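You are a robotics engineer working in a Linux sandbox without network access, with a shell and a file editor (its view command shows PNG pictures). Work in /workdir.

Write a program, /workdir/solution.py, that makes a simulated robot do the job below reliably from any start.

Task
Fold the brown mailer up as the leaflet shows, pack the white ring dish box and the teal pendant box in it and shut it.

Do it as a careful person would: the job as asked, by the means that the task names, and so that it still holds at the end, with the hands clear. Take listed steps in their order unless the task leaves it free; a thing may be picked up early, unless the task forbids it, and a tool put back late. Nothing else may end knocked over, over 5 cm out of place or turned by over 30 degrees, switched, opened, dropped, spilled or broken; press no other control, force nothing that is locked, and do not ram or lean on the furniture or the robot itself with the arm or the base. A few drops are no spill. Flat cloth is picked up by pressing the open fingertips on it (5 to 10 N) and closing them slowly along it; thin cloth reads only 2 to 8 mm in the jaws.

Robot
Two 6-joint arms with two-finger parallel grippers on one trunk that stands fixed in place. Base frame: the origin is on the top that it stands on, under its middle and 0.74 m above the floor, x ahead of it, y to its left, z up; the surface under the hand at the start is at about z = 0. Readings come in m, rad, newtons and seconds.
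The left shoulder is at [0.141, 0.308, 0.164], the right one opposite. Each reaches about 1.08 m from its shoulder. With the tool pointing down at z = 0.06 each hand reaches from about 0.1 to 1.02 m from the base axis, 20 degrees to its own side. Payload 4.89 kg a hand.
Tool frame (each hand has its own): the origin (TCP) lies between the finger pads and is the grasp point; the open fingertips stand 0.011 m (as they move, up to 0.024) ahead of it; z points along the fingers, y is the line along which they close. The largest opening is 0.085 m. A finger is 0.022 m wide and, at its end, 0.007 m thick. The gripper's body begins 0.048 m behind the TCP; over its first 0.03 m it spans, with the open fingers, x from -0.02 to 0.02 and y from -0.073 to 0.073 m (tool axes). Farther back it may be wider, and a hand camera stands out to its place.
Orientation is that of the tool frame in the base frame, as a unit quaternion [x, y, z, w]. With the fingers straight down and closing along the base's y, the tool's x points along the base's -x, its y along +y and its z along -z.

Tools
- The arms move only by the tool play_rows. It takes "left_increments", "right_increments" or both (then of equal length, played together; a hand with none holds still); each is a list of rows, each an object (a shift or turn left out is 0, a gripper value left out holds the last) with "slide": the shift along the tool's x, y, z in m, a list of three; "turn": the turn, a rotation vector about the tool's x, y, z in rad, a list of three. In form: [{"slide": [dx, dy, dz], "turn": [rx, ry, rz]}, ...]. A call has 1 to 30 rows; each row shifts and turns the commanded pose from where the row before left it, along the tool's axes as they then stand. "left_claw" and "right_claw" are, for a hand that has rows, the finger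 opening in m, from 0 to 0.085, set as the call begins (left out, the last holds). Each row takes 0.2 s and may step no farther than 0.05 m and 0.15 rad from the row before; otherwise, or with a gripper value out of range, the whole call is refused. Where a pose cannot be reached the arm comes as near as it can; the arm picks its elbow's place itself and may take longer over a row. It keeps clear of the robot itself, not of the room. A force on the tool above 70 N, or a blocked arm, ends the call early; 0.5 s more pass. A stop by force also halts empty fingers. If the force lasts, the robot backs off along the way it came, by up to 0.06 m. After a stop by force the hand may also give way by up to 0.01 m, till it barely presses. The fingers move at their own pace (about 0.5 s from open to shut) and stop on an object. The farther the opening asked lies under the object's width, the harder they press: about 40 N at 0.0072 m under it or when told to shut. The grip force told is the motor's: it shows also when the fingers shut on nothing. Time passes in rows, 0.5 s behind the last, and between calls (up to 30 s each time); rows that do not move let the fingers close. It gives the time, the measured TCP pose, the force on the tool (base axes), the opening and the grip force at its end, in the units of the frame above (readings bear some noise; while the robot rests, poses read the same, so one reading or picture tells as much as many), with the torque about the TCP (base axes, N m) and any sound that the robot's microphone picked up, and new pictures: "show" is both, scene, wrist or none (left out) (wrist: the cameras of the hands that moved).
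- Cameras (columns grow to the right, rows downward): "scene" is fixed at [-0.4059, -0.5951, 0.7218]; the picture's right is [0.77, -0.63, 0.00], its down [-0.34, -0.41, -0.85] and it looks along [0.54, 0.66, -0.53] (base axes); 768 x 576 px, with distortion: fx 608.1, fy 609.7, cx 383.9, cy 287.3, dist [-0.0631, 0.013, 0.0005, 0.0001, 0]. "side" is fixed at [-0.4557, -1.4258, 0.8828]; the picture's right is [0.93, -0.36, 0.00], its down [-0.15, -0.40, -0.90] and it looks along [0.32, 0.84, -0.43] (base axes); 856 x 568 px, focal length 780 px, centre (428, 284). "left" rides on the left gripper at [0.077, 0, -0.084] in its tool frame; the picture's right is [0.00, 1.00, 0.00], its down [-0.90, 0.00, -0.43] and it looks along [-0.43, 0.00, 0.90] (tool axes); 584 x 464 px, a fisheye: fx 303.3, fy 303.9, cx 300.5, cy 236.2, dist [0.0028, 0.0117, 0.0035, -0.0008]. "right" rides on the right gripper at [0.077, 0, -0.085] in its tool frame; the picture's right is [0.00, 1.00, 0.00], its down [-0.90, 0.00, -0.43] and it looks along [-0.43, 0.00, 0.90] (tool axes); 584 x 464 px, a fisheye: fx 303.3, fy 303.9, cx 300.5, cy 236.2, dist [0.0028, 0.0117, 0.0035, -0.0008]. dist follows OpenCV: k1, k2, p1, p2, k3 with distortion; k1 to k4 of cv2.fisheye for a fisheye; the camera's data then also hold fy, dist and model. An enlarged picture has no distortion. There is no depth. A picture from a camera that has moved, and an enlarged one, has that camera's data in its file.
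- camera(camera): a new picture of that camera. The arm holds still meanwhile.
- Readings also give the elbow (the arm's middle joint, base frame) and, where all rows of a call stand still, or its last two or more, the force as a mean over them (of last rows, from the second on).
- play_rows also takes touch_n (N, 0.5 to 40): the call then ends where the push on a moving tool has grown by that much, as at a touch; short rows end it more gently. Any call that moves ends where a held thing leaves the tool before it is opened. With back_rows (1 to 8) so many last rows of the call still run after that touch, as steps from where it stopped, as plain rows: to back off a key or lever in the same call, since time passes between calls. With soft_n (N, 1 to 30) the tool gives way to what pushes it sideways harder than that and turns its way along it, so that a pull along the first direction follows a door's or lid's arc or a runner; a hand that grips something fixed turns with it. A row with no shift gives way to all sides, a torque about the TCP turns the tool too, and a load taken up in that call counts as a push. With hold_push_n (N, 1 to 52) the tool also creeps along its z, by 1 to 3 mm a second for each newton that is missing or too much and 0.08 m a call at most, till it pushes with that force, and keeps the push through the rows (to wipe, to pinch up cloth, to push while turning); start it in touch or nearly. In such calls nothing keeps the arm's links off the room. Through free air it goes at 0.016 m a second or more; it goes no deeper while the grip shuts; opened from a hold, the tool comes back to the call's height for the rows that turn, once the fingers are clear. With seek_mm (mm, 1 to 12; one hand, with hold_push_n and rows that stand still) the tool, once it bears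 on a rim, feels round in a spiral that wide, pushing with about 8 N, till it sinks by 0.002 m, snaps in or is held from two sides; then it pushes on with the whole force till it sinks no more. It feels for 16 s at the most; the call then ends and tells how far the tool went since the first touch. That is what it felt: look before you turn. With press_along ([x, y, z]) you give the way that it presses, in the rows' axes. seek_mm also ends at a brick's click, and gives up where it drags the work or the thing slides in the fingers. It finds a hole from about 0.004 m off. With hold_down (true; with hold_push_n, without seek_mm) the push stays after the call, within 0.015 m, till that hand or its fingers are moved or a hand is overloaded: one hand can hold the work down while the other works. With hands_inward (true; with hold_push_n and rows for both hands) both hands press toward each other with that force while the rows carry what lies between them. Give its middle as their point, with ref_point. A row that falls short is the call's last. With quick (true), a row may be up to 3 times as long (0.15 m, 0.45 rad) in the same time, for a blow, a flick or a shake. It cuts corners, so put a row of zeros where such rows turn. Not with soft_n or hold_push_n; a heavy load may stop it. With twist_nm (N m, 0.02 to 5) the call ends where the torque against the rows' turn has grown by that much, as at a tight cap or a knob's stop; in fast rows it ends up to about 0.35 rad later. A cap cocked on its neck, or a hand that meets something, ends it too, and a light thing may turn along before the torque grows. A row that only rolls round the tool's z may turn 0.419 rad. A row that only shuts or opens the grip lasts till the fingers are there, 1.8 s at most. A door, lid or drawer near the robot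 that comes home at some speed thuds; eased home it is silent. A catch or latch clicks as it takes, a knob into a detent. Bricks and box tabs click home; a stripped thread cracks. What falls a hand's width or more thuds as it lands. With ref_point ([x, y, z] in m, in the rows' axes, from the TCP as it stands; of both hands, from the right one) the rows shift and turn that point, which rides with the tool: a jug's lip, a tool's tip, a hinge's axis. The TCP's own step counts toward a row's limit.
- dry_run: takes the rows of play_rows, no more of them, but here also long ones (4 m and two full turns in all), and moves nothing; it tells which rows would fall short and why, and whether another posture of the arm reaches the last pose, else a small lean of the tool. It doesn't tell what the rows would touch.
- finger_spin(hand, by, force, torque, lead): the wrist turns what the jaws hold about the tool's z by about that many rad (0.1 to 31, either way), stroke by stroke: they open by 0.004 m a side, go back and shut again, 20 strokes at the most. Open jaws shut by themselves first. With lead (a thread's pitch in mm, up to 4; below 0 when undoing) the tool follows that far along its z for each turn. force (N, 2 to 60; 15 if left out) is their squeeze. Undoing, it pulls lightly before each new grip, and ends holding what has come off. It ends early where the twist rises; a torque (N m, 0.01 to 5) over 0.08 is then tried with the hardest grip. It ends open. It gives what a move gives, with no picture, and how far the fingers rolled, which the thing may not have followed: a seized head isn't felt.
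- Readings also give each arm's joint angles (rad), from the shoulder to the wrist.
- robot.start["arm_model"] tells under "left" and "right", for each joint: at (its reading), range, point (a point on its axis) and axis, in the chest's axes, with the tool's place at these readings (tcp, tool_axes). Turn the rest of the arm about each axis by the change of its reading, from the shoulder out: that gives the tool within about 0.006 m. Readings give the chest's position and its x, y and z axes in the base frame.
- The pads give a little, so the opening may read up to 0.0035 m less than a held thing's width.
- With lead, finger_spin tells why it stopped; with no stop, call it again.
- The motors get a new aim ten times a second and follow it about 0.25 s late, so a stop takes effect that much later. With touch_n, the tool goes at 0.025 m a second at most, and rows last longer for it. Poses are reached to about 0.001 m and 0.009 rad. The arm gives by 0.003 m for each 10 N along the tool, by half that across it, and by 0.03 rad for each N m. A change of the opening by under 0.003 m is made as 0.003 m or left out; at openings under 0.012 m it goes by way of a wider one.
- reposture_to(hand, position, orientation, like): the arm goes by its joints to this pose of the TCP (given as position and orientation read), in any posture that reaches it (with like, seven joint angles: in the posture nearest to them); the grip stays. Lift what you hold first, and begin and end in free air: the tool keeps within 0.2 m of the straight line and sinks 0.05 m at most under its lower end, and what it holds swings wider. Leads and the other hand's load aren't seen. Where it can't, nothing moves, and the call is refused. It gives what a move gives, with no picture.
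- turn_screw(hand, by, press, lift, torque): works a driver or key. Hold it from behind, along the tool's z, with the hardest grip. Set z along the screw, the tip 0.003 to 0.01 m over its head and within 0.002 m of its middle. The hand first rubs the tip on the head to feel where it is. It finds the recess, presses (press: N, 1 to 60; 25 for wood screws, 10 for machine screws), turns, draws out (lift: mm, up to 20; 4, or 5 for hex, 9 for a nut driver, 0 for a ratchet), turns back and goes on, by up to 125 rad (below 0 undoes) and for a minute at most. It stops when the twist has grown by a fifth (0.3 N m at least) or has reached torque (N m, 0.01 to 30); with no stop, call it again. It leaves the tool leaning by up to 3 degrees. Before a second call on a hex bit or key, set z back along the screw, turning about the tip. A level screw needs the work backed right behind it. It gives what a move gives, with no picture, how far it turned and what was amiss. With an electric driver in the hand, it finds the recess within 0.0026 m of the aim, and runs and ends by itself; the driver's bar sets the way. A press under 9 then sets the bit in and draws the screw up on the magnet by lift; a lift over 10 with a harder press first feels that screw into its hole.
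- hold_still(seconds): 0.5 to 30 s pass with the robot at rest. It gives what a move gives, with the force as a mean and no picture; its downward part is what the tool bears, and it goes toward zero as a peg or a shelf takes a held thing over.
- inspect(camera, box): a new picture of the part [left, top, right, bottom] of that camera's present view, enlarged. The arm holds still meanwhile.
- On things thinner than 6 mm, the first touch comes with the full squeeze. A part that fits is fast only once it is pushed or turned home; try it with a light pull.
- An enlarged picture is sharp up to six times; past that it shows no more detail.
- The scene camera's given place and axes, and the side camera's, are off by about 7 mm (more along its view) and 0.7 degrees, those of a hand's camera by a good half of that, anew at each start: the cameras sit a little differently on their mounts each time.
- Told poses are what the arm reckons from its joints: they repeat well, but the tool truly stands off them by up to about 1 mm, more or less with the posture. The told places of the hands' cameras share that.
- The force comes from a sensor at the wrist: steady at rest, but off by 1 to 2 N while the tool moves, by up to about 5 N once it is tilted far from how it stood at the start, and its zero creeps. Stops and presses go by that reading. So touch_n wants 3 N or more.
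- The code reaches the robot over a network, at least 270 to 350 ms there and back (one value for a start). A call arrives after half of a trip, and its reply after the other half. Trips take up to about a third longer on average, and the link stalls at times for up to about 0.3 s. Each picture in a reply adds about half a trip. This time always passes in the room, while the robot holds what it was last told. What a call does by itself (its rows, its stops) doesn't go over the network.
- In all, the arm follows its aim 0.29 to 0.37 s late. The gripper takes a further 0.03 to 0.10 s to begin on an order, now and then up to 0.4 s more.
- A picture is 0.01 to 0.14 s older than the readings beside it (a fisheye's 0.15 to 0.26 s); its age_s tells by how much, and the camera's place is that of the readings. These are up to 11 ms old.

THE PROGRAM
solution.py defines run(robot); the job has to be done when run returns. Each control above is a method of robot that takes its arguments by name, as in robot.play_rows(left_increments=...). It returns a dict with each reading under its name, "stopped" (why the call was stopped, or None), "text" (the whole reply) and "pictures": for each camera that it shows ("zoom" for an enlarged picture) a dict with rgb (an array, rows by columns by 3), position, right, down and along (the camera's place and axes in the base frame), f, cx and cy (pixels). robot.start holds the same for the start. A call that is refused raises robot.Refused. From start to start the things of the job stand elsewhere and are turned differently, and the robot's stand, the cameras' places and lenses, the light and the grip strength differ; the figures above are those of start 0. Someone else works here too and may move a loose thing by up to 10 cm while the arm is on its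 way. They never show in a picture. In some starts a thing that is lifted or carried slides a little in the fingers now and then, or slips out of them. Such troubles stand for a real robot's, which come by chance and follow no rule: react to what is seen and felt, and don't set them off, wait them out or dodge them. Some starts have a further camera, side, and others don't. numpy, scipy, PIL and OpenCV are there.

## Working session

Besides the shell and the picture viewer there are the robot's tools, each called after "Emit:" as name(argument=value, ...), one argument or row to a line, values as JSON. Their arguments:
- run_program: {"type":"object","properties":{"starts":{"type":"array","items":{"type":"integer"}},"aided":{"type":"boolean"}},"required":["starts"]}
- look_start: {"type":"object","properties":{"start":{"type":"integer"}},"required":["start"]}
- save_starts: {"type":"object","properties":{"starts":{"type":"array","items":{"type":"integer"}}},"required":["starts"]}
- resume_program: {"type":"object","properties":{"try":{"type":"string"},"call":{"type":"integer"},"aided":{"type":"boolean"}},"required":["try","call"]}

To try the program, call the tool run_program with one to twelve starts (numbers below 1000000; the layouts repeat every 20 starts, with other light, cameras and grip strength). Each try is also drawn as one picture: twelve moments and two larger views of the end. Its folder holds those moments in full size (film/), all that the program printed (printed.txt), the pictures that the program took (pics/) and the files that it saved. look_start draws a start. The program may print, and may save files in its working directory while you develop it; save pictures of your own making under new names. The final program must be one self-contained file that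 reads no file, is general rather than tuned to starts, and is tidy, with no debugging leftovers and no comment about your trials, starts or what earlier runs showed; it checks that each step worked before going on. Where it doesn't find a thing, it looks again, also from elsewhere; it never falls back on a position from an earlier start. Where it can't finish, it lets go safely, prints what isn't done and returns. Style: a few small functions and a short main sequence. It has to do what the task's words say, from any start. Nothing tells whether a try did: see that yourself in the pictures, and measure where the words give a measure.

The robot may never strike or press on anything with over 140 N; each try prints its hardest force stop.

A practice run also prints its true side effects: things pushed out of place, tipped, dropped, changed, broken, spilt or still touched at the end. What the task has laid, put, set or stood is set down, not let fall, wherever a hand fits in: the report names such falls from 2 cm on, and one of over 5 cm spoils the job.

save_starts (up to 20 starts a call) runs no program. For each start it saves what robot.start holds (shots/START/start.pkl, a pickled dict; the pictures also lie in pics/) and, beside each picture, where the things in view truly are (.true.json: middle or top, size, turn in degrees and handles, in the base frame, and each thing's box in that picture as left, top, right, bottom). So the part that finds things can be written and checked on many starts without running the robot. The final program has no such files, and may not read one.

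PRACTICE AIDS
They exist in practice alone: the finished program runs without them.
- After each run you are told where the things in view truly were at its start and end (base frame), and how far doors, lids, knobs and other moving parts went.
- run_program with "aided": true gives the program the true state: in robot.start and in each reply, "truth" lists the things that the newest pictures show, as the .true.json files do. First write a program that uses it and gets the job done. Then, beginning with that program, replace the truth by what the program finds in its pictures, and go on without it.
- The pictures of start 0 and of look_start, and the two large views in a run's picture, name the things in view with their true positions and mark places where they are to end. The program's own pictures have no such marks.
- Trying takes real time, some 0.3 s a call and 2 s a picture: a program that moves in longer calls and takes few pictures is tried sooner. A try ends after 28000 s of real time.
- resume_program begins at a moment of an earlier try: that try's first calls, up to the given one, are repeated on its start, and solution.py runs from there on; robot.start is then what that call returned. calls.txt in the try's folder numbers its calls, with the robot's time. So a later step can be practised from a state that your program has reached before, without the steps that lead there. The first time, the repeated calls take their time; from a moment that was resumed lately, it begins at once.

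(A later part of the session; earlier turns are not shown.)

View /workdir/runs/053_start151/film.png

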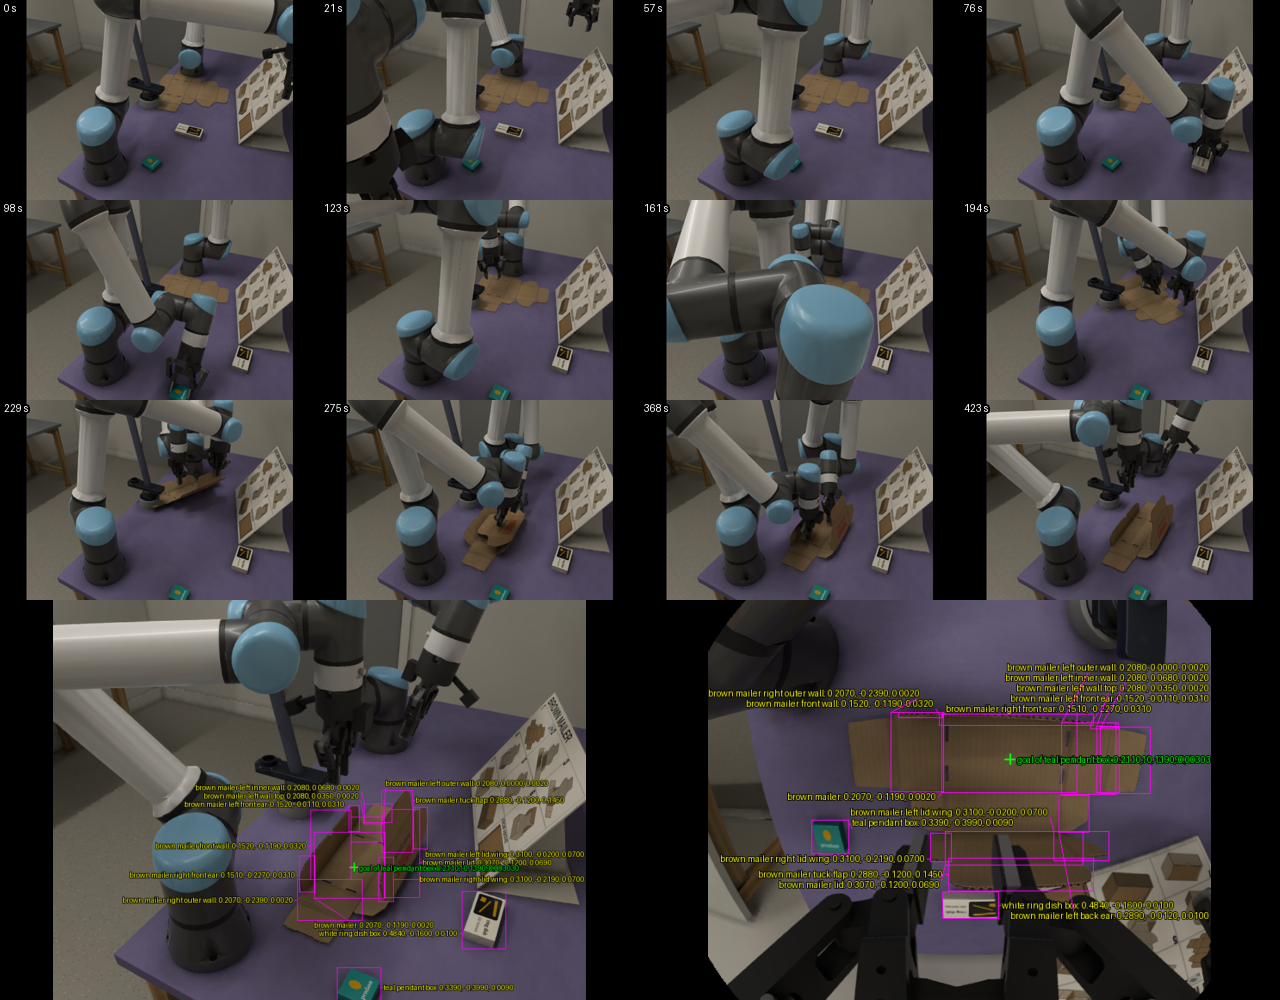

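```bash
cd /workdir && mkdir -p dev/good053 && cp dev/{motion,card,room,see,scene,steps}.py solution.py dev/good053/ && sed -n 520,960p solution.py
```

```text
def mailer_slabs(place, angles):
    frame = Frame(*place)
    return [frame.point(PLATES[name] @ R.T + t) for name, (R, t) in fold(angles).items() if name in PLATES]


def box_slabs(colour, place, floor=0):
    length, width, height = BOXES[colour]
    return [Frame(*place).point(slab(oblong(length, -width / 2, width / 2), height, 3) + (0, 0, floor))]


def leaflet_slabs(place):
    return [Frame(*place).point(slab(oblong(420, -95, 95), 2))]


def match(pictures, slabs, colour, width=5, errors=(0.0, 0.0)):
    """How well the slabs' outline parts this colour from the ground: near 1 if wholly, about 0.5 or less if not at all."""
    right, wrong = np.zeros(2), np.full(2, 50.0)
    for picture in pictures:
        inner, outer = bands(picture.cover(slabs, errors[HANDS.index(picture.hand)]), width)
        own, ground = picture.shows[colour], picture.ground(colour)
        right += (inner & own).sum(), (outer & ground).sum()
        wrong += (inner & ground).sum(), 0.6 * (outer & own).sum()
    return min(right / (right + wrong))


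def rough_angle(pictures, place, angles, crease):
    """A crease's angle, near the expected one if in doubt, at which the mailer covers the most card and the least else."""
    def merit(change):
        slabs = mailer_slabs(place, {**angles, crease: angles[crease] + change})
        return sum((1.0 * p.shows["card"] - p.backdrop)[p.cover(slabs)].sum() - 25 * abs(change) for p in pictures)

    return angles[crease] + max((change for change in range(-90, 31, 5) if angles[crease] + change > -15), key=merit)


def flap_angle(pictures, place, angles, flap):
    """The angle, near the expected one if in doubt, at which the rim of a flap seen against other card lies on edges."""
    choices = np.arange(-70, 130, 2.0)
    turned = (fold({**angles, flap: angle})[flap] for angle in choices)
    rims = Frame(*place).point([PLATES[flap].mean(1) @ R.T + t for R, t in turned])
    off_hinge = np.linalg.norm(rims[0] - rims[-1], axis=1) > 0.012
    merit = sum(np.sqrt(picture.edges(rims[:, off_hinge])).sum(1) for picture in pictures)
    return choices[np.argmax(merit * (1 - abs(choices - angles[flap]) / 600))]


def plan_view(pictures, layer, z=0.0):
    """For each cell of the level z, the mean of a layer over the pictures that show the cell."""
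    total, count = 0.0, 0.0
    for picture in pictures:
        pixels = picture.project(GRID + (0, 0, z))
        total, count = total + sample(layer(picture), pixels), count + sample(picture.known, pixels)
    return total / np.maximum(count, 1)


def footprint(slabs, origin=GRID[0, 0, :2], size=GRID.shape[:2]):
    mask = np.zeros(size, np.uint8)
    for part in slabs:
        cv2.fillPoly(mask, [np.int32(np.round((part[:, 0, :2] - origin) / CELL))[:, ::-1]], 1)
    return mask > 0


def likeliest(pictures, slabs_at, colour, z=0.0):
    """The place where a shape has the most of this colour within it and of the ground round it, and that share."""
    layers = plan_view(pictures, lambda p: p.shows[colour], z), plan_view(pictures, lambda p: p.ground(colour), z)
    half = int(max(np.linalg.norm(part[..., :2], axis=-1).max() for part in slabs_at((0, 0, 0))) / CELL) + 6
    found = []
    for yaw in np.arange(-180, 180, 4.0):
        rims = bands(footprint(slabs_at((0, 0, yaw)), -half * CELL, (2 * half + 1,) * 2), 4)
        score = np.prod([cv2.filter2D(layer, -1, rim / rim.sum()) for layer, rim in zip(layers, rims)], 0)
        found.append((score.max(), *GRID.reshape(-1, 3)[score.argmax(), :2], yaw))
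    return np.array(max(found)[1:]), max(found)[0]


class Sight:
    """Fits shapes to the hand cameras' pictures, and learns on the way how these cameras sit on their mounts."""

    def __init__(self):
        self.mounts = np.zeros((2, 6))
        self.sureness = np.diag(np.tile([0.004] * 3 + [0.007] * 3, 2) ** -2.0)

    def picture(self, hand, shot):
        return Picture(hand, shot, self.mounts[HANDS.index(hand)])

    def fit(self, pictures, slabs_at, colour, guess, spread, reaches, learn):
        """Moves a shape's numbers from the guess till its outline lies on the pictures'. Gives them and how well it matches."""
        n, m = len(guess), len(guess) + 12
        start = np.r_[guess, np.zeros(12 + 6 * len(pictures))]
        prior = np.diag(np.r_[spread, np.ones(12), np.tile([0.0004] * 3 + [0.0012] * 3, len(pictures))] ** -2.0)
        prior[n:m, n:m], x = self.sureness, start.copy()
        for reach in reaches:
            slabs, rows, offs = slabs_at(x[:n]), [], []
            points = np.vstack(slabs)
            motion = np.stack([(np.vstack(slabs_at(x[:n] + d)) - points) / 1e-4 for d in 1e-4 * np.eye(n)], -1)
            for i, picture in enumerate(pictures):
                mount, own = (slice(k, k + 6) for k in (n + 6 * HANDS.index(picture.hand), m + 6 * i))
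                error = x[mount] + x[own]
                which, normal, off = picture.outline(slabs, colour, reach, error)
                seen, (position, axes) = points[which], picture.camera(error)
                slope = picture.slope(seen, normal, error)
                J = np.zeros((len(off), len(x)))
                J[:, :n] = np.einsum("nj,njp->np", slope, motion[which])
                J[:, mount] = J[:, own] = -np.c_[slope @ axes, np.cross(seen - position, slope) @ axes]
                rows.append(J)
                offs.append(off)
            J, off, step = np.vstack(rows), np.concatenate(offs), np.zeros(len(x))
            for tolerance in reach * np.array([1, 0.5, 0.25, 0.25]):
                weight = 1.5 / reach / (1 + ((off - J @ step) / tolerance) ** 2) ** 2
                covariance = np.linalg.inv(prior + J.T * weight @ J)
                step = covariance @ (J.T * weight @ off + prior @ (start - x))
            x += step
        score = match(pictures, slabs_at(x[:n]), colour, errors=x[n:m].reshape(2, 6))
        if learn and score > 0.85:
            self.mounts += x[n:m].reshape(2, 6)
            self.sureness = np.linalg.inv(covariance[n:m, n:m])
        return x[:n], score


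# What is known of the scene

SURVEYS = (
    ((0.3, 0.72, 0.36, 110), (0.38, 0.62, 0.36, 180), (0.3, 0.15, 0.36, 180), (0.17, 0.12, 0.36, 60), (0.4, 0.3, 0.36, 60)),
    ((0.1, 0.8, 0.33, 150), (0.42, 0.5, 0.33, 90), (0.35, 0.0, 0.33, 120), (0.05, 0.13, 0.33, 30)),
)


def spheres(points, radius):
    return np.c_[points, np.full(len(points), radius)]


def raised(place, angles):
    """Points on the rims of the mailer's panels that stand off the table."""
    rim = np.vstack(mailer_slabs(place, angles))[::2, 0]
    return spheres(rim[rim[:, 2] > 0.012], 0.0)


class Scene:
    """Where the things lie, each known by its colour, and how far the mailer's creases are folded."""

    def __init__(self, arms):
        self.arms, self.sight = arms, Sight()
        self.places, self.angles = {}, {}
        self.leaflet = self.table = self.side = self.holder = None

    def frame(self, side=None):
        return Frame(*self.places["card"], side or self.side)

    def slabs(self, colour, place):
        return mailer_slabs(place, self.angles) if colour == "card" else box_slabs(colour, place)

    def shoot(self, *hands):
        return [self.sight.picture(h, self.arms.robot.camera(camera=h)["pictures"][h]) for h in hands]

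    def find(self, colour, pictures):
        """Looks for a thing anywhere in the pictures."""
        slabs_at = partial(self.slabs, colour)
        guess, share = likeliest(pictures, slabs_at, colour, 0.019 if colour in BOXES else 0.0)
        if share < 0.2:
            return False
        place, score = self.sight.fit(pictures, slabs_at, colour, guess, (0.02, 0.02, 8), REACHES[1:], learn=not self.places)
        if score < 0.6:
            return False
        self.places[colour] = place
        return True

    def search(self, colours, hands):
        """Takes pictures from all round till they show these things, and gives the pictures."""
        arms, pictures = self.arms, []
        for spots in SURVEYS:
            for hand in hands:
                for pose in (mirrored(hand, *spot) for spot in spots):
                    if arms.room(**{hand: (pose, OPEN), OTHER[hand]: (arms.aim[OTHER[hand]], OPEN)}) > 0.005:
                        arms.travel(hand, pose, height=0.33, claw=OPEN)
                        pictures += self.shoot(hand)
                arms.rest(hand)
            if all(self.find(colour, pictures) for colour in colours):
                return pictures
        raise Failed("the mailer or a box is nowhere to be seen")

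    def chart(self, pictures):
        """Notes the bare part of the table, the leaflet's sloping face and the wall behind it."""
        (x, y, yaw), _ = likeliest(pictures, leaflet_slabs, "white")
        both_ways = Frame(x, y, yaw), Frame(x, y, yaw + 180)
        self.leaflet = max(both_ways, key=lambda f: f.axes[:, 1] @ (f.origin - self.frame().origin))
        bare = ~grown(plan_view(pictures, lambda p: p.table) < 0.4, 1)
        self.table = grown(bare, 2) | grown(footprint(sum((self.slabs(*known) for known in self.places.items()), [])), 8)
        back = np.sign(self.leaflet.axes[0, 1])
        wall = [back * (100 + np.percentile(back * GRID[bare][:, 0], 99.5)), 0, 0.3, 100]
        profile = [(v, 258 * t) for t in np.linspace(0, 1, 16) for v in (149 * t - 84, 85 - 20 * t)]
        face = [(u, v, z) for u in range(-200, 201, 20) for v, z in profile]
        self.arms.obstacles["fixed"] = np.vstack([POLE, spheres(self.leaflet.point(face), 0.012), wall])

    def spare(self, points):
        """How far ahead of these points the foot of the leaflet lies."""
        foot, inward = self.leaflet.point((0, -95, 0)), self.leaflet.axes[:, 1]
        return min((foot - points) @ inward / inward[0]) if inward[0] > 0 else 1.0

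    def expect(self, angles, place=None):
        """Takes the mailer to be in this state."""
        self.angles.update(angles)
        if place is not None:
            self.places["card"] = np.array(place, float)
        self.arms.obstacles["mailer"] = raised(self.places["card"], self.angles)

    def look(self, hands, expected=()):
        """Measures the mailer's place and its creases anew. Tells whether it is about as it was taken to be."""
        self.expect(expected)
        return self.measure(self.shoot(*hands), expected)

    def holds(self, hand, colour, floor):
        """Tells whether a box is seen to lie in the mailer."""
        (picture,) = self.shoot(hand)
        inside = picture.cover([self.frame().point(slab(oblong(150, -48, 48), floor + BOXES[colour][2]))])
        return picture.shows[colour][inside].sum() > 0.25 * picture.cover(box_slabs(colour, self.places["card"], floor)).sum()

    def measure(self, pictures, loose):
        """Fits the mailer to the pictures, with most freedom for the loose creases. Tells whether it matches them."""
        place, angles = self.places["card"], dict(self.angles)
        flaps = {name: angles[name] for name in loose if "ear" in name or "wing" in name}

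        def slabs_at(x):
            return mailer_slabs(x[:3], dict(zip(angles, x[3:])))

        for name in loose:
            if name not in flaps:
                angles[name] = rough_angle(pictures, place, angles, name)
        guess = np.r_[place, list(angles.values())]
        spread = np.r_[0.01, 0.01, 3, [8 if name in loose else 1.5 for name in angles]]
        x, score = self.sight.fit(pictures, slabs_at, "card", guess, spread, REACHES, learn="back" not in angles)
        if score < 0.72:
            return False
        self.expect(dict(zip(angles, x[3:])), x[:3])
        self.expect({name: flap_angle(pictures, x[:3], {**self.angles, **flaps}, name) for name in flaps})
        return True


# Laying the work out

def attempt(trouble, step, *args):
    """Repeats a step till its own check is satisfied."""
    if not any(step(*args) for _ in range(5)):
        raise Failed(trouble)


def survey(arms, scene):
    """find the mailer and the two boxes"""
    arms.go({h: [(np.append(p[:2], 0.38), R)] for h, (p, R) in arms.aim.items()})
    arms.go({h: [mirrored(h, *SURVEYS[0][0])] for h in HANDS})
    pictures = scene.search(("card", *BOXES), HANDS)
    scene.side = 1 if scene.places["card"][1] > 0 else -1
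    scene.chart(pictures)


def staging(scene):
    """Where the flat blank is laid so that both hands reach its end flaps, short of the leaflet."""
    if scene.leaflet.axes[0, 1] < 0:
        return np.array((0.24, 0.09 * scene.side, 90 + 90 * scene.side))
    frame = Frame(0, 0.15 * scene.side, -90 - 30 * scene.side)
    return frame.place + (min(scene.spare(frame.point([(u, TUCK_V + TUCK + 36, 0) for u in (-60, 60)])), 0.08), 0, 0)


def station(scene, side):
    """Where the mailer lies while one of its ends is folded; side 0 is the middle."""
    return np.array((np.clip(scene.spare([(0.085, 0, 0)]), 0.2 if side else 0.21, 0.215), 0.117 * side, -90))


def tow_path(scene, frame):
    """The way from the staging place round the trunk to the first station."""
    x, y, yaw = frame.place
    return frame.glide((max(x, 0.15), y, yaw), (0.19, y, -90), station(scene, -scene.side) + (0.02, 0, 0))


def near(frame, place, distance):
    return np.hypot(*(frame.place - place)[:2]) < distance and abs(wrap(frame.place[2] - place[2])) < 300 * distance


# Taking and moving the boxes

LEANS = ((0, 0), (-15, 0), (15, 0), (-30, 0), (30, 0), (0, -11), (0, 11))
AJAR = 0.072


def grip(colour, place, lift=0, lean=(0, 0)):
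    """The pose that holds a box by its long sides, `lift` mm over the table."""
    _, width, height = BOXES[colour]
    return Frame(*place).pose((0, 0, lift + height - 11), 0, lean, opening=width / 1000)


def hand_at(place):
    return "left" if place[1] > 0 else "right"


def best_grip(arms, colour, place, hands, leans=LEANS[:1]):
    """The roomiest way to take a box: its clearance, the hand, the box's place as turned to suit it, and the lean."""
    def merit(way):
        room, hand, _, lean = way
        return min(room, 0.025) + room / 100 - np.abs(lean) @ (1, 2) / 4000 + 0.012 * (hand == hand_at(place))

    turned = [place + (0, 0, turn) for turn in range(0, 360, 180 if colour == "white" else 90)]
    ways = [(min(arms.room(**{hand: (grip(colour, p, lift, lean), AJAR)}) for lift in (0, 55)), hand, p, lean)
            for hand, p, lean in product(hands, turned, leans)]
    return max(ways, key=merit)


def pick_up(arms, scene, colour, hands, leans=LEANS[:1]):
    """Takes a box once it is seen to lie right between the fingers. Gives the hand and its lean."""
    for _ in range(8):
        room, hand, place, lean = best_grip(arms, colour, scene.places[colour], hands, leans)
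        if room < 0:
            break
        arms.rest(*set(hands) - {hand})
        hover = grip(colour, place, 55, lean)
        arms.travel(hand, hover, height=0.11, claw=AJAR)
        if not scene.find(colour, scene.shoot(hand)):
            scene.search([colour], [hand, *set(hands) - {hand}])
        elif np.hypot(*(scene.places[colour] - place)[:2]) < 0.01:
            place = np.append(scene.places[colour][:2], place[2] + wrap(4 * (scene.places[colour][2] - place[2])) / 4)
            low = grip(colour, place, 0, lean)
            arms.move(hand, grip(colour, place, 25, lean), low)
            if match(scene.shoot(hand), box_slabs(colour, place), colour, 14) > 0.75:
                arms.loads[hand] = colour
                arms.move(hand, low, low, claw=BOXES[colour][1] / 1000 - 0.008)
                return hand, lean
            arms.move(hand, hover)
    raise Missed(f"the {colour} box cannot be reached")


def spare_cells(scene, colour):
    """Where a box is out of the way of the blank, of the hands that fold it and of the other box."""
    frame, first, (other,) = scene.frame(), staging(scene), set(BOXES) - {colour}
    taken = scene.slabs(other, scene.places[other])
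    for f in [frame, *frame.glide(first)]:
        taken += mailer_slabs(f.place, {})
    for f in tow_path(scene, frame.at(first)):
        taken += mailer_slabs(f.place, {"back": 60})
    for f in (frame.at(station(scene, side)) for side in (1, -1)):
        taken += mailer_slabs(f.place, {"back": 60}) + [f.point(slab(oblong(580, -15, 15), 1))]
    return ~grown(footprint(taken), 0.08 / CELL) & ~grown(~scene.table, 0.06 / CELL) & (abs(GRID[..., 1]) > 0.15)


def out_of_the_way(arms, scene, colour):
    place = scene.places[colour]
    apart = np.linalg.norm(GRID[spare_cells(scene, colour)][:, :2] - place[:2], axis=1).min(initial=1)
    return apart < 0.01 and best_grip(arms, colour, place, [hand_at(place)])[0] > 0.015


def within_reach(arms, scene, colour):
    """Tells whether the nearer hand can take a box upright, clear of the folded mailer and of the other box."""
    place, (other,) = scene.places[colour], set(BOXES) - {colour}
    apart = [np.hypot(*(place - scene.places[thing])[:2]) for thing in ("card", other)]
    return apart[0] > 0.16 and apart[1] > 0.1 and best_grip(arms, colour, place, [hand_at(place)])[0] > 0


def spare_spot(arms, scene, colour, hand, lean):
    """The nearest place out of the way where this hand can set a box down and an upright hand can fetch it later."""
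    cells = GRID[::3, ::3, :2][spare_cells(scene, colour)[::3, ::3]]
    for cell in sorted(cells, key=lambda c: np.hypot(*(c - scene.places[colour][:2]))):
        for place in (np.append(cell, yaw) for yaw in (90 * np.sign(cell[1]), 180, 0)):
            handy = best_grip(arms, colour, place, [hand_at(place)])[0] > 0.025
            if handy and arms.room(**{hand: (grip(colour, place, 30, lean), OPEN)}) > 0.02:
                return place
    raise Failed(f"there is no spare spot for the {colour} box")


def park_box(arms, scene, colour):
    """Sets a box down on a spare spot. Tells whether it is then seen to lie out of the way."""
    with suppress(Missed):
        hand, lean = pick_up(arms, scene, colour, HANDS, LEANS)
        goal = spare_spot(arms, scene, colour, hand, lean)
        arms.move(hand, shifted(arms.aim[hand], z=0.03))
        arms.travel(hand, grip(colour, goal, 30, lean), grip(colour, goal, 6, lean), height=0.052)
        arms.move(hand, grip(colour, goal, 0, lean), step=0.003)
    hand, arms.loads = min(HANDS, key=lambda h: arms.aim[h][0][2]), {}
    arms.move(hand, arms.aim[hand], claw=AJAR)
    arms.move(hand, shifted(arms.aim[hand], z=0.06))
    return scene.find(colour, scene.shoot(hand)) and out_of_the_way(arms, scene, colour)


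def clear_boxes(arms, scene):
    """move the boxes out of the way"""
    for colour in BOXES:
        if not out_of_the_way(arms, scene, colour):
            attempt(f"the {colour} box is still in the way", park_box, arms, scene, colour)
    arms.rest(*HANDS)


# Bringing the blank between the hands

def swing(hinge, out, up, angle, radius):
    """A point on the outer face of a flap that has turned from `out` toward `up`."""
    out, up = np.array(out, float), np.array(up, float)
    return np.array(hinge) + radius * (cos(angle) * out + sin(angle) * up) + CARD / 2 * (sin(angle) * out - cos(angle) * up)


def press(frame, u, v, heading, lean, depth, opening=0.0):
    """Fingertips aimed `depth` mm under the top of the flat card."""
    low = np.abs(tool(heading, lean)[2, :2]) @ [11, 7.5 + 500 * opening]
    return frame.pose((u, v, CARD - depth + low), heading, lean, opening=opening)


class Bend:
    """One way to bend an end flap of the flat blank up: how the working hand stands and where the other holds the blank."""

    def __init__(self, flap, side, along, lean, heading, away):
        _, (_, out), crease, _ = PANELS[flap]
        self.flap, self.side, self.out, self.length = flap, side, np.array([0, out, 0]), TUCK if flap == "tuck" else WALL
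        self.hinge, self.heading, self.lean = np.array([along, out * crease, 1.2]), heading, (lean, 6 * out)
        self.corner = ([11 * np.sign(lean), 25 * out, 0] @ tool(heading))[:2]
        self.spot = along, out * (crease - 92), -90 * out, (away[0], -out * away[1])
        self.holder, self.worker = HANDS[::side]

    def hold(self, frame, depth):
        return press(frame, *self.spot, depth)

    def edge(self, frame, angle, beyond, under=0):
        """The open hand's outer finger `beyond` mm off the edge of the flap as it stands at this angle."""
        p = swing(self.hinge, self.out, UP, angle, self.length + beyond) - under * (UP + 0.1 * self.out)
        return frame.pose(p, self.heading, self.lean, self.corner, 0.05)

    def pinch(self, frame, opening=0.0):
        return frame.pose(self.hinge + 27 * (UP + 0.1 * self.out), self.heading, self.lean, opening=opening)

    def pull(self, frame, angle, taut=0):
        """The pinch on the tuck flap when the back wall and the lid stand at this angle."""
        lean, reach = 6 - angle / 8, WALL + LID + taut
        p = self.hinge[0], BASE_V + reach * cos(angle) + 27 * sin(lean), 28 + reach * sin(angle)
        return frame.pose(p, 0, (self.lean[0], lean))

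    def merit(self, arms, scene, goal, enough=0.02):
        """The arms' clearance while they bend the flap and drag it to the goal; with enough of it, an upright hand wins."""
        frame = scene.frame(self.side)
        holding, leaving = self.hold(frame, 0), mirrored(self.holder, 0.45, 0.48, 0.36, 180)
        both = [arms.room(**{self.holder: (hold, 0), self.worker: (work, 0.05)})
                for hold, work in product((holding, leaving), (self.edge(frame, 0, 7), self.pinch(frame, 0.05)))]
        room = min(both + [arms.room(**{self.worker: (self.pinch(f), 0)}) for f in frame.glide(goal, steps=3)])
        return min(room, enough) + room / 50 - abs(self.lean[0]) / 2500


def ear_room(frames, angles):
    """How far the front ears would stay from the robot at these places of the blank and angles of its front wall."""
    return min(gap(raised(f.place, {"front": angle}), np.vstack([POLE, FEET])) for f, angle in product(frames, angles))
```

```bash
cd /workdir && sed -n 960,1443p solution.py
```

```text
def bends(flap, sides=(1, -1), headings=(0, 180)):
    spots = (-34, 0, 34) if flap == "tuck" else (-50, -25, 25, 50)
    aways = ((0, 22), (0, 32), (-20, 18), (20, 18), (-30, 0), (30, 0))
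    return [Bend(flap, *choice) for choice in product(sides, spots, (0, -14, 14), headings, aways)]


def lift_edge(arms, scene, bend, angle):
    """Presses a finger against the edge of a flap and takes it up by friction. Tells whether the edge came along."""
    frame, hand = scene.frame(bend.side), bend.worker
    out = frame.axes @ bend.out
    arms.move(hand, bend.edge(frame, angle, 7, 1.5), bend.edge(frame, angle, -7, 1.2), step=CREEP)
    arms.push(hand, -out, 22)
    felt, strain = arms.pose(hand)[0] - bend.edge(frame, angle, 0)[0], arms.aim[hand][0] - arms.pose(hand)[0]
    frame = frame.at(frame.place + felt @ out * out)
    arms.move(hand, *[bend.edge(frame, a, 1000 * strain @ out) for a in np.arange(angle + 4, 53, 4)])
    lifted = arms.force(hand) @ out > 5
    arms.move(hand, bend.edge(frame, 50, 6), bend.edge(frame, 28, 8), step=0.015)
    scene.expect({bend.flap: 20 if lifted else angle}, frame.place)
    return lifted


def pinch_flap(arms, scene, bend):
    """Holds the blank down, bends a flap upright and pinches it. Tells whether the card is in the fingers."""
    frame, angle = scene.frame(bend.side), scene.angles.get(bend.flap, 0)
    hovers = (bend.holder, bend.hold(frame, -40), 0), (bend.worker, bend.edge(frame, angle, 7, -45), 0.05)
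    for hand, pose, claw in hovers[::bend.side * scene.side]:
        arms.travel(hand, pose, height=0.1, claw=claw)
    if not (scene.look(HANDS) and near(frame, scene.places["card"], 0.012)):
        return False
    frame, angle = scene.frame(bend.side), max(scene.angles.get(bend.flap, 0), 0)
    arms.go({bend.holder: [bend.hold(frame, -6)], bend.worker: [bend.edge(frame, angle, 7, -15)]})
    arms.move(bend.holder, bend.hold(frame, 13), step=CREEP)
    arms.push(bend.holder, DOWN, 45)
    if angle < 18:
        if not lift_edge(arms, scene, bend, angle):
            return False
        frame, angle = scene.frame(bend.side), 18
    arms.move(bend.worker, bend.edge(frame, angle, 4, 13), step=0.015)
    arms.move(bend.worker, *[bend.edge(frame, a, -2, 13) for a in np.arange(angle + 2, 63, 6)], bend.pinch(frame, 0.05))
    arms.move(bend.worker, *[bend.pinch(frame)] * 3, claw=0)
    return 0.0015 < arms.width(bend.worker) < 0.006


def start_over(arms, scene):
    """Lets the blank go and finds it anew."""
    let_go(arms, 0.09)
    arms.rest(*HANDS[::-scene.side])
    scene.measure(scene.search(["card"], HANDS), scene.angles)


def drag_blank(arms, scene):
    """Drags the blank to its staging place by a flap. Done when it lies there with its front wall creased."""
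    goal, creased = staging(scene), {flap for flap, angle in scene.angles.items() if angle > 15}
    choices = bends("front") + ([] if "tuck" in creased else bends("tuck"))
    ears = min(ear_room([scene.frame()], (20, 35, 55, 85)), ear_room(scene.frame().glide(goal), [85]) + 0.012)
    bend = max(choices, key=lambda b: b.merit(arms, scene, goal, min(ears, 0.02) if b.flap == "front" else 0.013))
    if not pinch_flap(arms, scene, bend):
        start_over(arms, scene)
        return False
    *way, frame = scene.frame(bend.side).glide(goal + 0.016 * rot(z=goal[2]) @ bend.out)
    arms.drag(bend.worker, [bend.pinch(f) for f in way + [frame]])
    easing = [bend.edge(frame, angle, 0, 13) for angle in (60, 48, 36)]
    arms.move(bend.worker, *[bend.pinch(frame)] * 2, *easing, bend.edge(frame, 36, 0, -35), claw=0.05)
    scene.expect({}, goal)
    if not scene.look([bend.worker], {bend.flap: 44}):
        start_over(arms, scene)
    arms.rest(bend.worker, bend.holder)
    return scene.angles.get("front", 0) > 15 and near(scene.frame(), goal, 0.025)


def on_side_flap(frame, depth):
    return press(frame, -140, 0, 180, (-30, 0), depth, OPEN)


def raise_lid(arms, scene, bend):
    """Pulls the lid up by the pinched tuck flap while the other hand holds the base down."""
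    frame = scene.frame()
    arms.travel(bend.holder, frame.pose((0, -20, 110), 180), height=0.1)
    frame = frame.at(frame.place + (np.clip(0.15 - frame.place[0], 0, 0.06), 0, 0))
    hold = partial(press, frame, 40, -20, 180, (0, -5))
    arms.move(bend.worker, bend.pull(frame, 0), step=0.025)
    arms.move(bend.holder, hold(-60), hold(-5))
    arms.move(bend.holder, hold(7), step=CREEP)
    arms.move(bend.worker, *[bend.pull(frame, a, a / 30) for a in range(6, 67, 6)], bend.pull(frame, 57))
    arms.move(bend.holder, hold(-70))
    scene.expect({"back": 55, "tuck": 35}, frame.place)


def crease_back_wall(arms, scene, bend, frame):
    """Holds the towed blank down by a side flap, swings the lid past upright and lets it go."""
    arms.travel(bend.holder, on_side_flap(scene.frame(), -90), height=0.12, claw=OPEN)
    if not scene.look([bend.holder], {"base": 14, "back": 29, "lid": 3, "tuck": 46}):
        raise Failed("the blank did not come along to the station")
    arms.move(bend.holder, on_side_flap(scene.frame(), -15))
    arms.move(bend.holder, on_side_flap(scene.frame(), 12), step=CREEP)
    for arc in (range(64, 114, 7), range(104, 57, -9)):
        arms.move(bend.worker, *[bend.pull(frame, a, (a - 50) / 5) for a in arc])
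    slack = bend.pull(frame, 58)
    arms.move(bend.worker, slack, slack, shifted(slack, z=0.06), claw=0.04)
    if check(arms, scene, scene.side, {"base": 1, "back": 47, "lid": 6, "tuck": 16})["back"] < 25:
        raise Failed("the back wall took no crease")


def tow_blank(arms, scene):
    """Tows the blank to the first station by its raised lid. Tells whether the tuck flap could be gripped for that."""
    bend = max(bends("tuck", [scene.side], [0]), key=lambda b: b.merit(arms, scene, scene.places["card"]))
    if not pinch_flap(arms, scene, bend):
        start_over(arms, scene)
        return False
    raise_lid(arms, scene, bend)
    way = tow_path(scene, scene.frame())
    arms.drag(bend.worker, [bend.pull(frame, 57) for frame in way])
    scene.expect({}, way[-1].place - (0.026, 0, 0))
    crease_back_wall(arms, scene, bend, way[-1])
    return True


def bring_blank(arms, scene):
    """bring the blank between the hands"""
    attempt("the blank could not be dragged into place", drag_blank, arms, scene)
    attempt("the tuck flap could not be gripped", tow_blank, arms, scene)


# Folding

VIEWS = (((165, 60, 215), -90, (10, 0)), ((150, 35, 175), 90, (10, 15)))


def check(arms, scene, side, expected, views=VIEWS):
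    """Looks at the mailer over one end, if need be from a second place, and gives its crease angles."""
    frame = scene.frame(side)
    for view in views:
        scene.expect(expected)
        arms.travel(frame.worker, frame.pose(*view), height=0.13, claw=0)
        if scene.look([frame.worker], expected):
            return scene.angles
    raise Failed("the mailer does not look as it should")


def of(side, name):
    """The name of a panel at this end of the mailer."""
    return name + ("+" if side > 0 else "-")


def shove(hinge, out, angle, length, reach):
    """Where a fingertip stands that pushes a flap over: behind its edge, past upright on its face."""
    if angle > 90:
        return swing(hinge, out, UP, angle, reach)
    u, v, z = swing(hinge, out, UP, angle, length)
    return np.array([u, v, np.clip(z - 15, 2, hinge[2] + reach)])


def fold_back_wall(arms, scene):
    """Pushes the back wall far past upright by the lid and holds it, so that it springs back to upright."""
    frame = scene.frame()

    def at(angle):
        reach = np.interp(angle, (110, 134, 146), (115, 95, 58))
        return frame.pose(shove((5, BASE_V, 1.5), (0, 1, 0), angle, WALL + LID + 3, reach), -90, (0, 8), (11, 0))

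    farthest = max(spot(scene.angles, "tuck", 0, v)[1] for v in (TUCK_V, TUCK_V + TUCK))
    behind = frame.pose((5, farthest + 14, 130), -90, (0, 2), (11, 0))
    arms.travel(frame.worker, shifted(behind, z=0.1), behind, height=0.24, claw=0)
    arms.move(frame.worker, *map(at, (62, 75, 90, 100, 110, 122, 134, 140, 146)), step=0.02)
    arms.wait(20)
    arms.move(frame.worker, *map(at, (134, 122, 110, 90, 68)))
    return check(arms, scene, frame.side, {"back": 85, "lid": 6, "tuck": 16})["back"] > 78


def fold_front_wall(arms, scene):
    """Pushes the front wall far past upright and holds it, so that it springs back to upright."""
    frame = scene.frame()

    def at(angle):
        return frame.pose(shove((25, -BASE_V, 1.5), (0, -1, 0), angle, WALL, 45), -90, corner=(-11, 0))

    before = frame.pose((25, -BASE_V - WALL * cos(scene.angles["front"]) - 7, 10), -90, corner=(-11, 0))
    arms.travel(frame.worker, shifted(before, z=0.1), before, height=0.13)
    arms.move(frame.worker, *map(at, (45, 60, 75, 90, 104, 118, 131, 144)), step=0.01)
    arms.wait(20)
    arms.move(frame.worker, *map(at, (130, 110, 90, 65)), shifted(at(65), z=0.05))
    return check(arms, scene, frame.side, {"front": 85})["front"] > 78


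def fold_walls(arms, scene):
    """fold the front and back walls up"""
    attempt("the back wall does not stay up", fold_back_wall, arms, scene)
    attempt("the front wall does not stay up", fold_front_wall, arms, scene)


def fold_ear(arms, scene, side, end):
    """Sweeps the back (end 1) or front (end -1) ear round till it lies against its wall."""
    frame, name = scene.frame(side), of(side, "back ear" if end > 0 else "front ear")

    def at(angle, radius=34, z=5):
        if end > 0:
            outward = np.interp(angle, (90, 165), (47, 36)) - 0.4 * (radius - 34)
            heading, lean = -90, (outward, np.interp(angle, (20, 165), (-2, -20)))
            z = max(z, np.interp(angle, (-17, -4), (32, 5)))
        else:
            heading, lean = np.interp(angle, (50, 100), (-70, -90)), (27, 0)
        R = tool(heading, lean)
        corner = np.clip(-4 * ([sin(angle), end * cos(angle), 0] @ R)[:2], -1, 1) * (11, 7.5)
        low = z + np.abs(R[2, :2]) @ (11, 7.5) + R[2, :2] @ corner
        return frame.pose(swing((EAR_U, end * BASE_V, low), (1, 0, 0), (0, -end, 0), angle, radius), heading, lean, corner)

    first = np.clip(scene.angles[name] - 12, -40, -12)
    arms.travel(frame.worker, at(first / 2, 70, 70), at(first, 68, 8), height=0.14, claw=0)
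    arms.move(frame.worker, *map(at, (first - 8, *range(-5, 161, 15))), step=0.012)
    arms.wait(4)
    arms.move(frame.worker, *map(at, range(140, 50, -20)), at(30, 72), at(20, 80, 70))
    return check(arms, scene, side, {name: 90, "back" if end > 0 else "front": 80})[name] > 75


def square_wall(arms, scene, side, wall):
    """Pushes a wall that leans out upright again: the front one by its corner, the back one by the lid's wing."""
    if scene.angles[wall] < 83:
        frame = scene.frame(side)
        u, z, far, close, corner = (112, 120, 105, 43, 11) if wall == "back" else (76, 45, -74, -50, -11)
        before, after = (frame.pose((u, v, z), -90, (20, 2), (corner, 0)) for v in (far, close))
        aside = before[0] + frame.axes @ (0.045, 0, 0.03), before[1]
        arms.travel(frame.worker, aside, before, height=0.13)
        arms.move(frame.worker, after, after, before, aside, step=0.015)
        check(arms, scene, side, {wall: 85})
    return scene.angles[wall] > 78


def raise_side(arms, scene, side):
    """Lifts a side flap by its edge, which creases the outer wall at its foot and at its top."""
    frame = scene.frame(side)

    def edge(angle, beyond, under=0):
        p = swing((BASE_U, -3, 1.2), (1, 0, 0), UP, angle, (EDGE_U - BASE_U) * cos(min(0.85 * angle, 22)) + beyond)
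        return frame.pose(p - np.array([0.1, 0, 1]) * under, -90, (np.interp(angle, (55, 95), (6, 20)), 0), (0, -25), 0.05)

    arms.travel(frame.worker, edge(0, 7, -40), edge(0, 7, -15), claw=0.05)
    arms.move(frame.worker, edge(0, 7, 1), edge(0, -3, 1), step=CREEP)
    into = -3 - np.clip((10 - arms.force(frame.worker) @ frame.axes[:, 0]) / 2.5, -3, 5)
    arc = *range(2, 27, 2), *range(30, 51, 4), *range(55, 101, 5)
    arms.move(frame.worker, edge(0, into, 1), *[edge(a, into) for a in arc])
    arms.move(frame.worker, *[edge(a, 0) for a in range(90, 49, -10)], edge(50, 0, -40))
    return check(arms, scene, side, {of(side, "outer"): 40, of(side, "top"): 15, of(side, "inner"): 5})[of(side, "outer")] > 22


def on_side(frame, z=35, u=85):
    return frame.pose((u, -6, z), -90)


def astride(frame, opening, z):
    """One finger against the outer wall, the other over the base."""
    return frame.pose((BASE_U + 2.5, -6, z), -90, corner=(0, -500 * opening), opening=opening)


def roll_side(arms, frame):
    """Rolls the inner wall over the ears till the fingers stand astride both walls."""
    def push(outer, top, inner, lean=20, away=0, rise=0):
        tip = np.interp(outer + top + inner + lean, (170, 190), (27.5, 20))
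        p = spot({"outer+": outer, "top+": top, "inner+": inner}, "inner+", INNER_U + tip + 6, -6)
        return frame.pose(p + (away, 0, rise), -90, (lean, 0), (0, tip), 0.04)

    approach = push(30, 20, 0, 10, 40, 70), push(30, 20, 0, 14, 40), push(30, 20, 0, 20, 10)
    arms.travel(frame.worker, *approach, height=0.15, claw=0.04)
    way = (50, 30, 5), (70, 45, 8), (90, 55, 10), (90, 70, 12), (90, 85, 18)
    arms.move(frame.worker, *starmap(push, way), astride(frame, 0.04, 28), step=0.01)
    arms.move(frame.worker, astride(frame, 0.031, 24), astride(frame, 0.031, 15), claw=0.031)


def seat_tabs(arms, frame):
    """Pinches the walls together, easing the tabs over the base, and slides down them with a light grip till the tabs click."""
    hand = frame.worker
    arms.move(hand, astride(frame, 0.022, 13), claw=0.022)
    arms.move(hand, astride(frame, 0.012, 18), astride(frame, 0.012, 24), step=0.004, claw=0)
    if arms.width(hand) < 0.012:
        arms.move(hand, astride(frame, 0.009, 5), step=0.004, claw=0.005 if arms.last[hand + "_gripper_force"] > 32 else None)
        arms.push(hand, DOWN, 42)
        arms.move(hand, *[arms.aim[hand]] * 5)
        arms.move(hand, arms.pose(hand))
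    return arms.clicks > 0


def lock_side(arms, scene, side):
    """Rolls a side wall over, seats its tabs in their slots and presses its top flat."""
    frame, arms.clicks = scene.frame(side), 0
    roll_side(arms, frame)
    attempt("the tabs of a side wall do not click home", seat_tabs, arms, frame)
    arms.move(frame.worker, on_side(frame, 25), on_side(frame, 25), on_side(frame, 78), claw=0.03)
    arms.move(frame.worker, *[on_side(frame, z, 83) for z in (78, 72, 56, 56, 75)], claw=0, step=CREEP)
    if check(arms, scene, side, {of(side, name): 90 for name in ("outer", "top", "inner")})[of(side, "outer")] < 80:
        raise Failed("a side wall does not stay up")


def fold_side(arms, scene, side):
    """Folds one end of the mailer: both ears in, the outer wall up, the inner wall over."""
    check(arms, scene, side, {of(side, "back ear"): -5, of(side, "front ear"): -5})
    for end in (1, -1):
        attempt("an ear does not stay in", fold_ear, arms, scene, side, end)
    for wall in ("front", "back"):
        attempt(f"the {wall} wall leans out", square_wall, arms, scene, side, wall)
    attempt("a side wall could not be raised", raise_side, arms, scene, side)
    lock_side(arms, scene, side)


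def tow(arms, scene, side, goal):
    """Slides the mailer to a station by its pinched side wall, which the hand goes on holding down."""
    *way, frame = scene.frame(side).glide(goal)
    arms.move(frame.worker, *map(on_side, way + [frame]), on_side(frame, 30), step=0.025)
    scene.expect({}, goal)


def fold_sides(arms, scene):
    """fold the ears in and roll the side walls over them"""
    side = -scene.side
    frame = scene.frame(side)
    on_base = partial(press, frame, -58, -15, -90, (0, 0))
    arms.travel(frame.holder, on_base(-90), on_base(-6), height=0.11)
    arms.move(frame.holder, on_base(12), step=CREEP)
    arms.move(frame.worker, shifted(arms.aim[frame.worker], z=0.025), shifted(arms.aim[frame.worker], y=-0.04 * side, z=0.08))
    fold_side(arms, scene, side)
    frame = scene.frame(side)
    arms.travel(frame.worker, on_side(frame, 85), on_side(frame), height=0.11, claw=0.035)
    arms.move(frame.holder, on_base(-90), frame.pose((-100, -30, 150), -90))
    arms.move(frame.worker, *[on_side(frame)] * 3, claw=0)
    tow(arms, scene, side, station(scene, -side))
    fold_side(arms, scene, -side)
    arms.move(frame.holder, shifted(arms.aim[frame.holder], y=0.117 * side))
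    tow(arms, scene, side, station(scene, 0))
    scene.holder = frame.worker


def fold_wing(arms, scene, side):
    """Sweeps a wing of the upright lid round till it nearly lies against the lid."""
    frame, lid_v = scene.frame(side), spot(scene.angles, "lid", 0, 165)[1] + 6

    def at(angle, radius=38, give=1):
        lean = (28, np.interp(angle, (30, 150), (2, -18)))
        corner = np.clip(-4 * ([sin(angle), cos(angle), 0] @ tool(-90, lean))[:2], -1, 1) * (11, 7.5)
        hinge = (WING_U, lid_v + give * np.interp(angle, (0, 20, 100, 170), (0, -9, 0, 10)), 113)
        return frame.pose(swing(hinge, (1, 0, 0), (0, -1, 0), angle, radius), -90, lean, corner)

    arms.travel(frame.worker, at(-14, 80), height=0.13, claw=0)
    arms.move(frame.worker, *map(at, (-25, 0, 20, *range(40, 161, 15))), step=0.012)
    arms.wait(5)
    arms.move(frame.worker, *[at(a, give=0) for a in range(150, 50, -20)], at(30, 80, 0))
    return check(arms, scene, side, {of(side, "wing"): 100, "lid": 8})[of(side, "wing")] > 90


def release(arms, scene):
    """Takes the hand that holds the mailer off its side wall."""
    if scene.holder:
        hand, scene.holder = scene.holder, None
        held, outward = arms.aim[hand], np.sign(ARM_BASE[hand][1])
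        away = shifted(held, z=0.045), shifted(held, x=-0.02, y=0.09 * outward, z=0.075)
        arms.move(hand, held, held, *away, claw=min(max(arms.width(hand), 0.03), OPEN))


def hold_top(arms, scene, hand):
    """Lets this hand take a fresh hold of the mailer, with open fingers on the top of its side wall, and the other let go."""
    frame = scene.frame(1 if hand == "right" else -1)
    over, onto = (frame.pose((81, 0, z), 0, (20, 0), (-11, 0), OPEN) for z in (76, 55))
    if scene.holder != hand:
        arms.travel(hand, frame.pose((135, -20, 110), 0, (15, 0)), over, height=0.13, claw=OPEN)
    arms.move(hand, over, onto, step=CREEP)
    if scene.holder != hand:
        release(arms, scene)
    scene.holder = hand


def fold_wings(arms, scene):
    """fold the lid's wings in"""
    check(arms, scene, scene.side, {})
    attempt("a wing does not stay in", fold_wing, arms, scene, scene.side)
    hold_top(arms, scene, scene.frame().worker)
    check(arms, scene, -scene.side, {})
    attempt("a wing does not stay in", fold_wing, arms, scene, -scene.side)


# Packing and shutting

def put_in(arms, scene, colour, frame, floor):
    """Brings a box in over the front wall, past the lid's wing, and sets it down `floor` mm over the table."""
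    hand = frame.worker

    def at(u, v, lift):
        return grip(colour, (*frame.point((u, v, 0))[:2], bearing(frame.axes[:, 0])), lift)

    with suppress(Missed):
        pick_up(arms, scene, colour, [hand])
        arms.move(hand, shifted(arms.aim[hand], z=0.03))
        arms.travel(hand, at(190, -40, 30), at(150, -62, 80), at(0, -62, 78), at(0, 0, 72), at(0, 0, 40), height=0.052)
        for lift in range(floor + 12, floor - 1, -4):
            if arms.force(hand)[2] < 8:
                arms.move(hand, at(0, 0, lift), step=0.008)
    here, arms.loads = shifted(arms.pose(hand), z=0.002), {}
    arms.move(hand, here, here, claw=BOXES[colour][1] / 1000 + 0.005)
    if np.hypot(*(here[0] - frame.origin)[:2]) < 0.15:
        arms.move(hand, (np.append(here[0][:2], at(0, 0, 65)[0][2]), here[1]), at(0, -62, 68), at(150, -62, 78), step=0.02)


def pack_box(arms, scene, colour, floor):
    """Packs a box with the nearer hand while the other holds the mailer. Tells whether it is seen to lie inside."""
    if not within_reach(arms, scene, colour):
        release(arms, scene)
        arms.rest(*HANDS)
        attempt(f"the {colour} box cannot be reached", park_box, arms, scene, colour)
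    hand = hand_at(scene.places[colour])
    side = 1 if hand == "right" else -1
    hold_top(arms, scene, OTHER[hand])
    check(arms, scene, side, {})
    put_in(arms, scene, colour, scene.frame(side), floor)
    check(arms, scene, side, {"lid": 8})
    if scene.holds(hand, colour, floor):
        scene.places[colour] = scene.places["card"]
        return True
    release(arms, scene)
    arms.rest(*HANDS)
    scene.search([colour], HANDS)
    return False


def pack_boxes(arms, scene):
    """pack the white box and the teal box"""
    attempt("the white box is not in the mailer", pack_box, arms, scene, "white", 3)
    attempt("the teal box is not in the mailer", pack_box, arms, scene, "teal", 23)


def tuck_lid(arms, scene, side):
    """Folds the tuck flap over with one fingertip, steers it in behind the front wall and presses the lid home."""
    frame, back, tuck = scene.frame(side), scene.angles["back"], scene.angles["tuck"]
    hand, lid = frame.worker, back + scene.angles["lid"]

    def at(lid, tuck):
        v, corner = (TUCK_V + TUCK, 5) if lid + tuck < 175 else (TUCK_V + TUCK - 16, -11)
        return frame.pose(spot({"back": back, "lid": lid - back, "tuck": tuck}, "tuck", 5, v), -90, (0, 5), (corner, 0))

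    def push(lid):
        return frame.pose(spot({"back": back, "lid": lid - back}, "lid", 5, TUCK_V - 12), -90, corner=(11, 0))

    arms.travel(hand, shifted(at(lid, tuck), z=0.03), shifted(at(lid, tuck), z=0.005), height=0.27, claw=0)
    for way in (((lid, tuck), (lid + 3, 25), (lid + 6, 40), (94, 55), (98, 70), (104, 85)),
                ((116, 88), (128, 88), (140, 86), (150, 83), (160, 77), (170, 66)),
                ((160, 82), (150, 90), (140, 97), (139, 109)), ((143, 110), (148, 110), (152, 108), (156, 106))):
        arms.move(hand, *starmap(at, way), step=0.01)
    away = arms.aim[hand][0] + frame.axes @ (0, -0.012, 0), arms.aim[hand][1]
    arms.move(hand, away, shifted(away, z=0.06), push(145))
    arms.move(hand, *map(push, (156, 162, 168, 174, 180, 185)), step=0.008)
    arms.wait(5)
    arms.move(hand, push(176), shifted(push(180), z=0.08))
    angles = check(arms, scene, side, {"back": 90, "lid": 91, "tuck": 88}, VIEWS[::-1])
    return angles["back"] + angles["lid"] > 174


def shut_mailer(arms, scene):
    """shut the mailer"""
    attempt("the lid does not stay shut", tuck_lid, arms, scene, 1 if scene.holder == "left" else -1)


# The job

def let_go(arms, height):
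    """Sets down what is carried, opens the fingers and lifts both hands clear."""
    for hand in HANDS:
        with suppress(Failed):
            if arms.loads.pop(hand, None):
                arms.move(hand, (np.append(arms.aim[hand][0][:2], 0.025), arms.aim[hand][1]), touch_n=6)
        with suppress(Failed):
            p, R = arms.aim[hand]
            arms.move(hand, (p, R), (p, R), (np.append(p[:2], max(p[2], height)), R), claw=min(arms.width(hand) + 0.03, OPEN))


STEPS = (survey, clear_boxes, bring_blank, fold_walls, fold_sides, fold_wings, pack_boxes, shut_mailer)


def run(robot):
    arms = Arms(robot)
    scene, to_do = Scene(arms), list(STEPS)
    try:
        while to_do:
            to_do[0](arms, scene)
            to_do.pop(0)
    except (Failed, robot.Refused) as trouble:
        print(f"Stopped: {trouble}. Not done: {'; '.join(step.__doc__ for step in to_do)}.")
    let_go(arms, 0.26)
```

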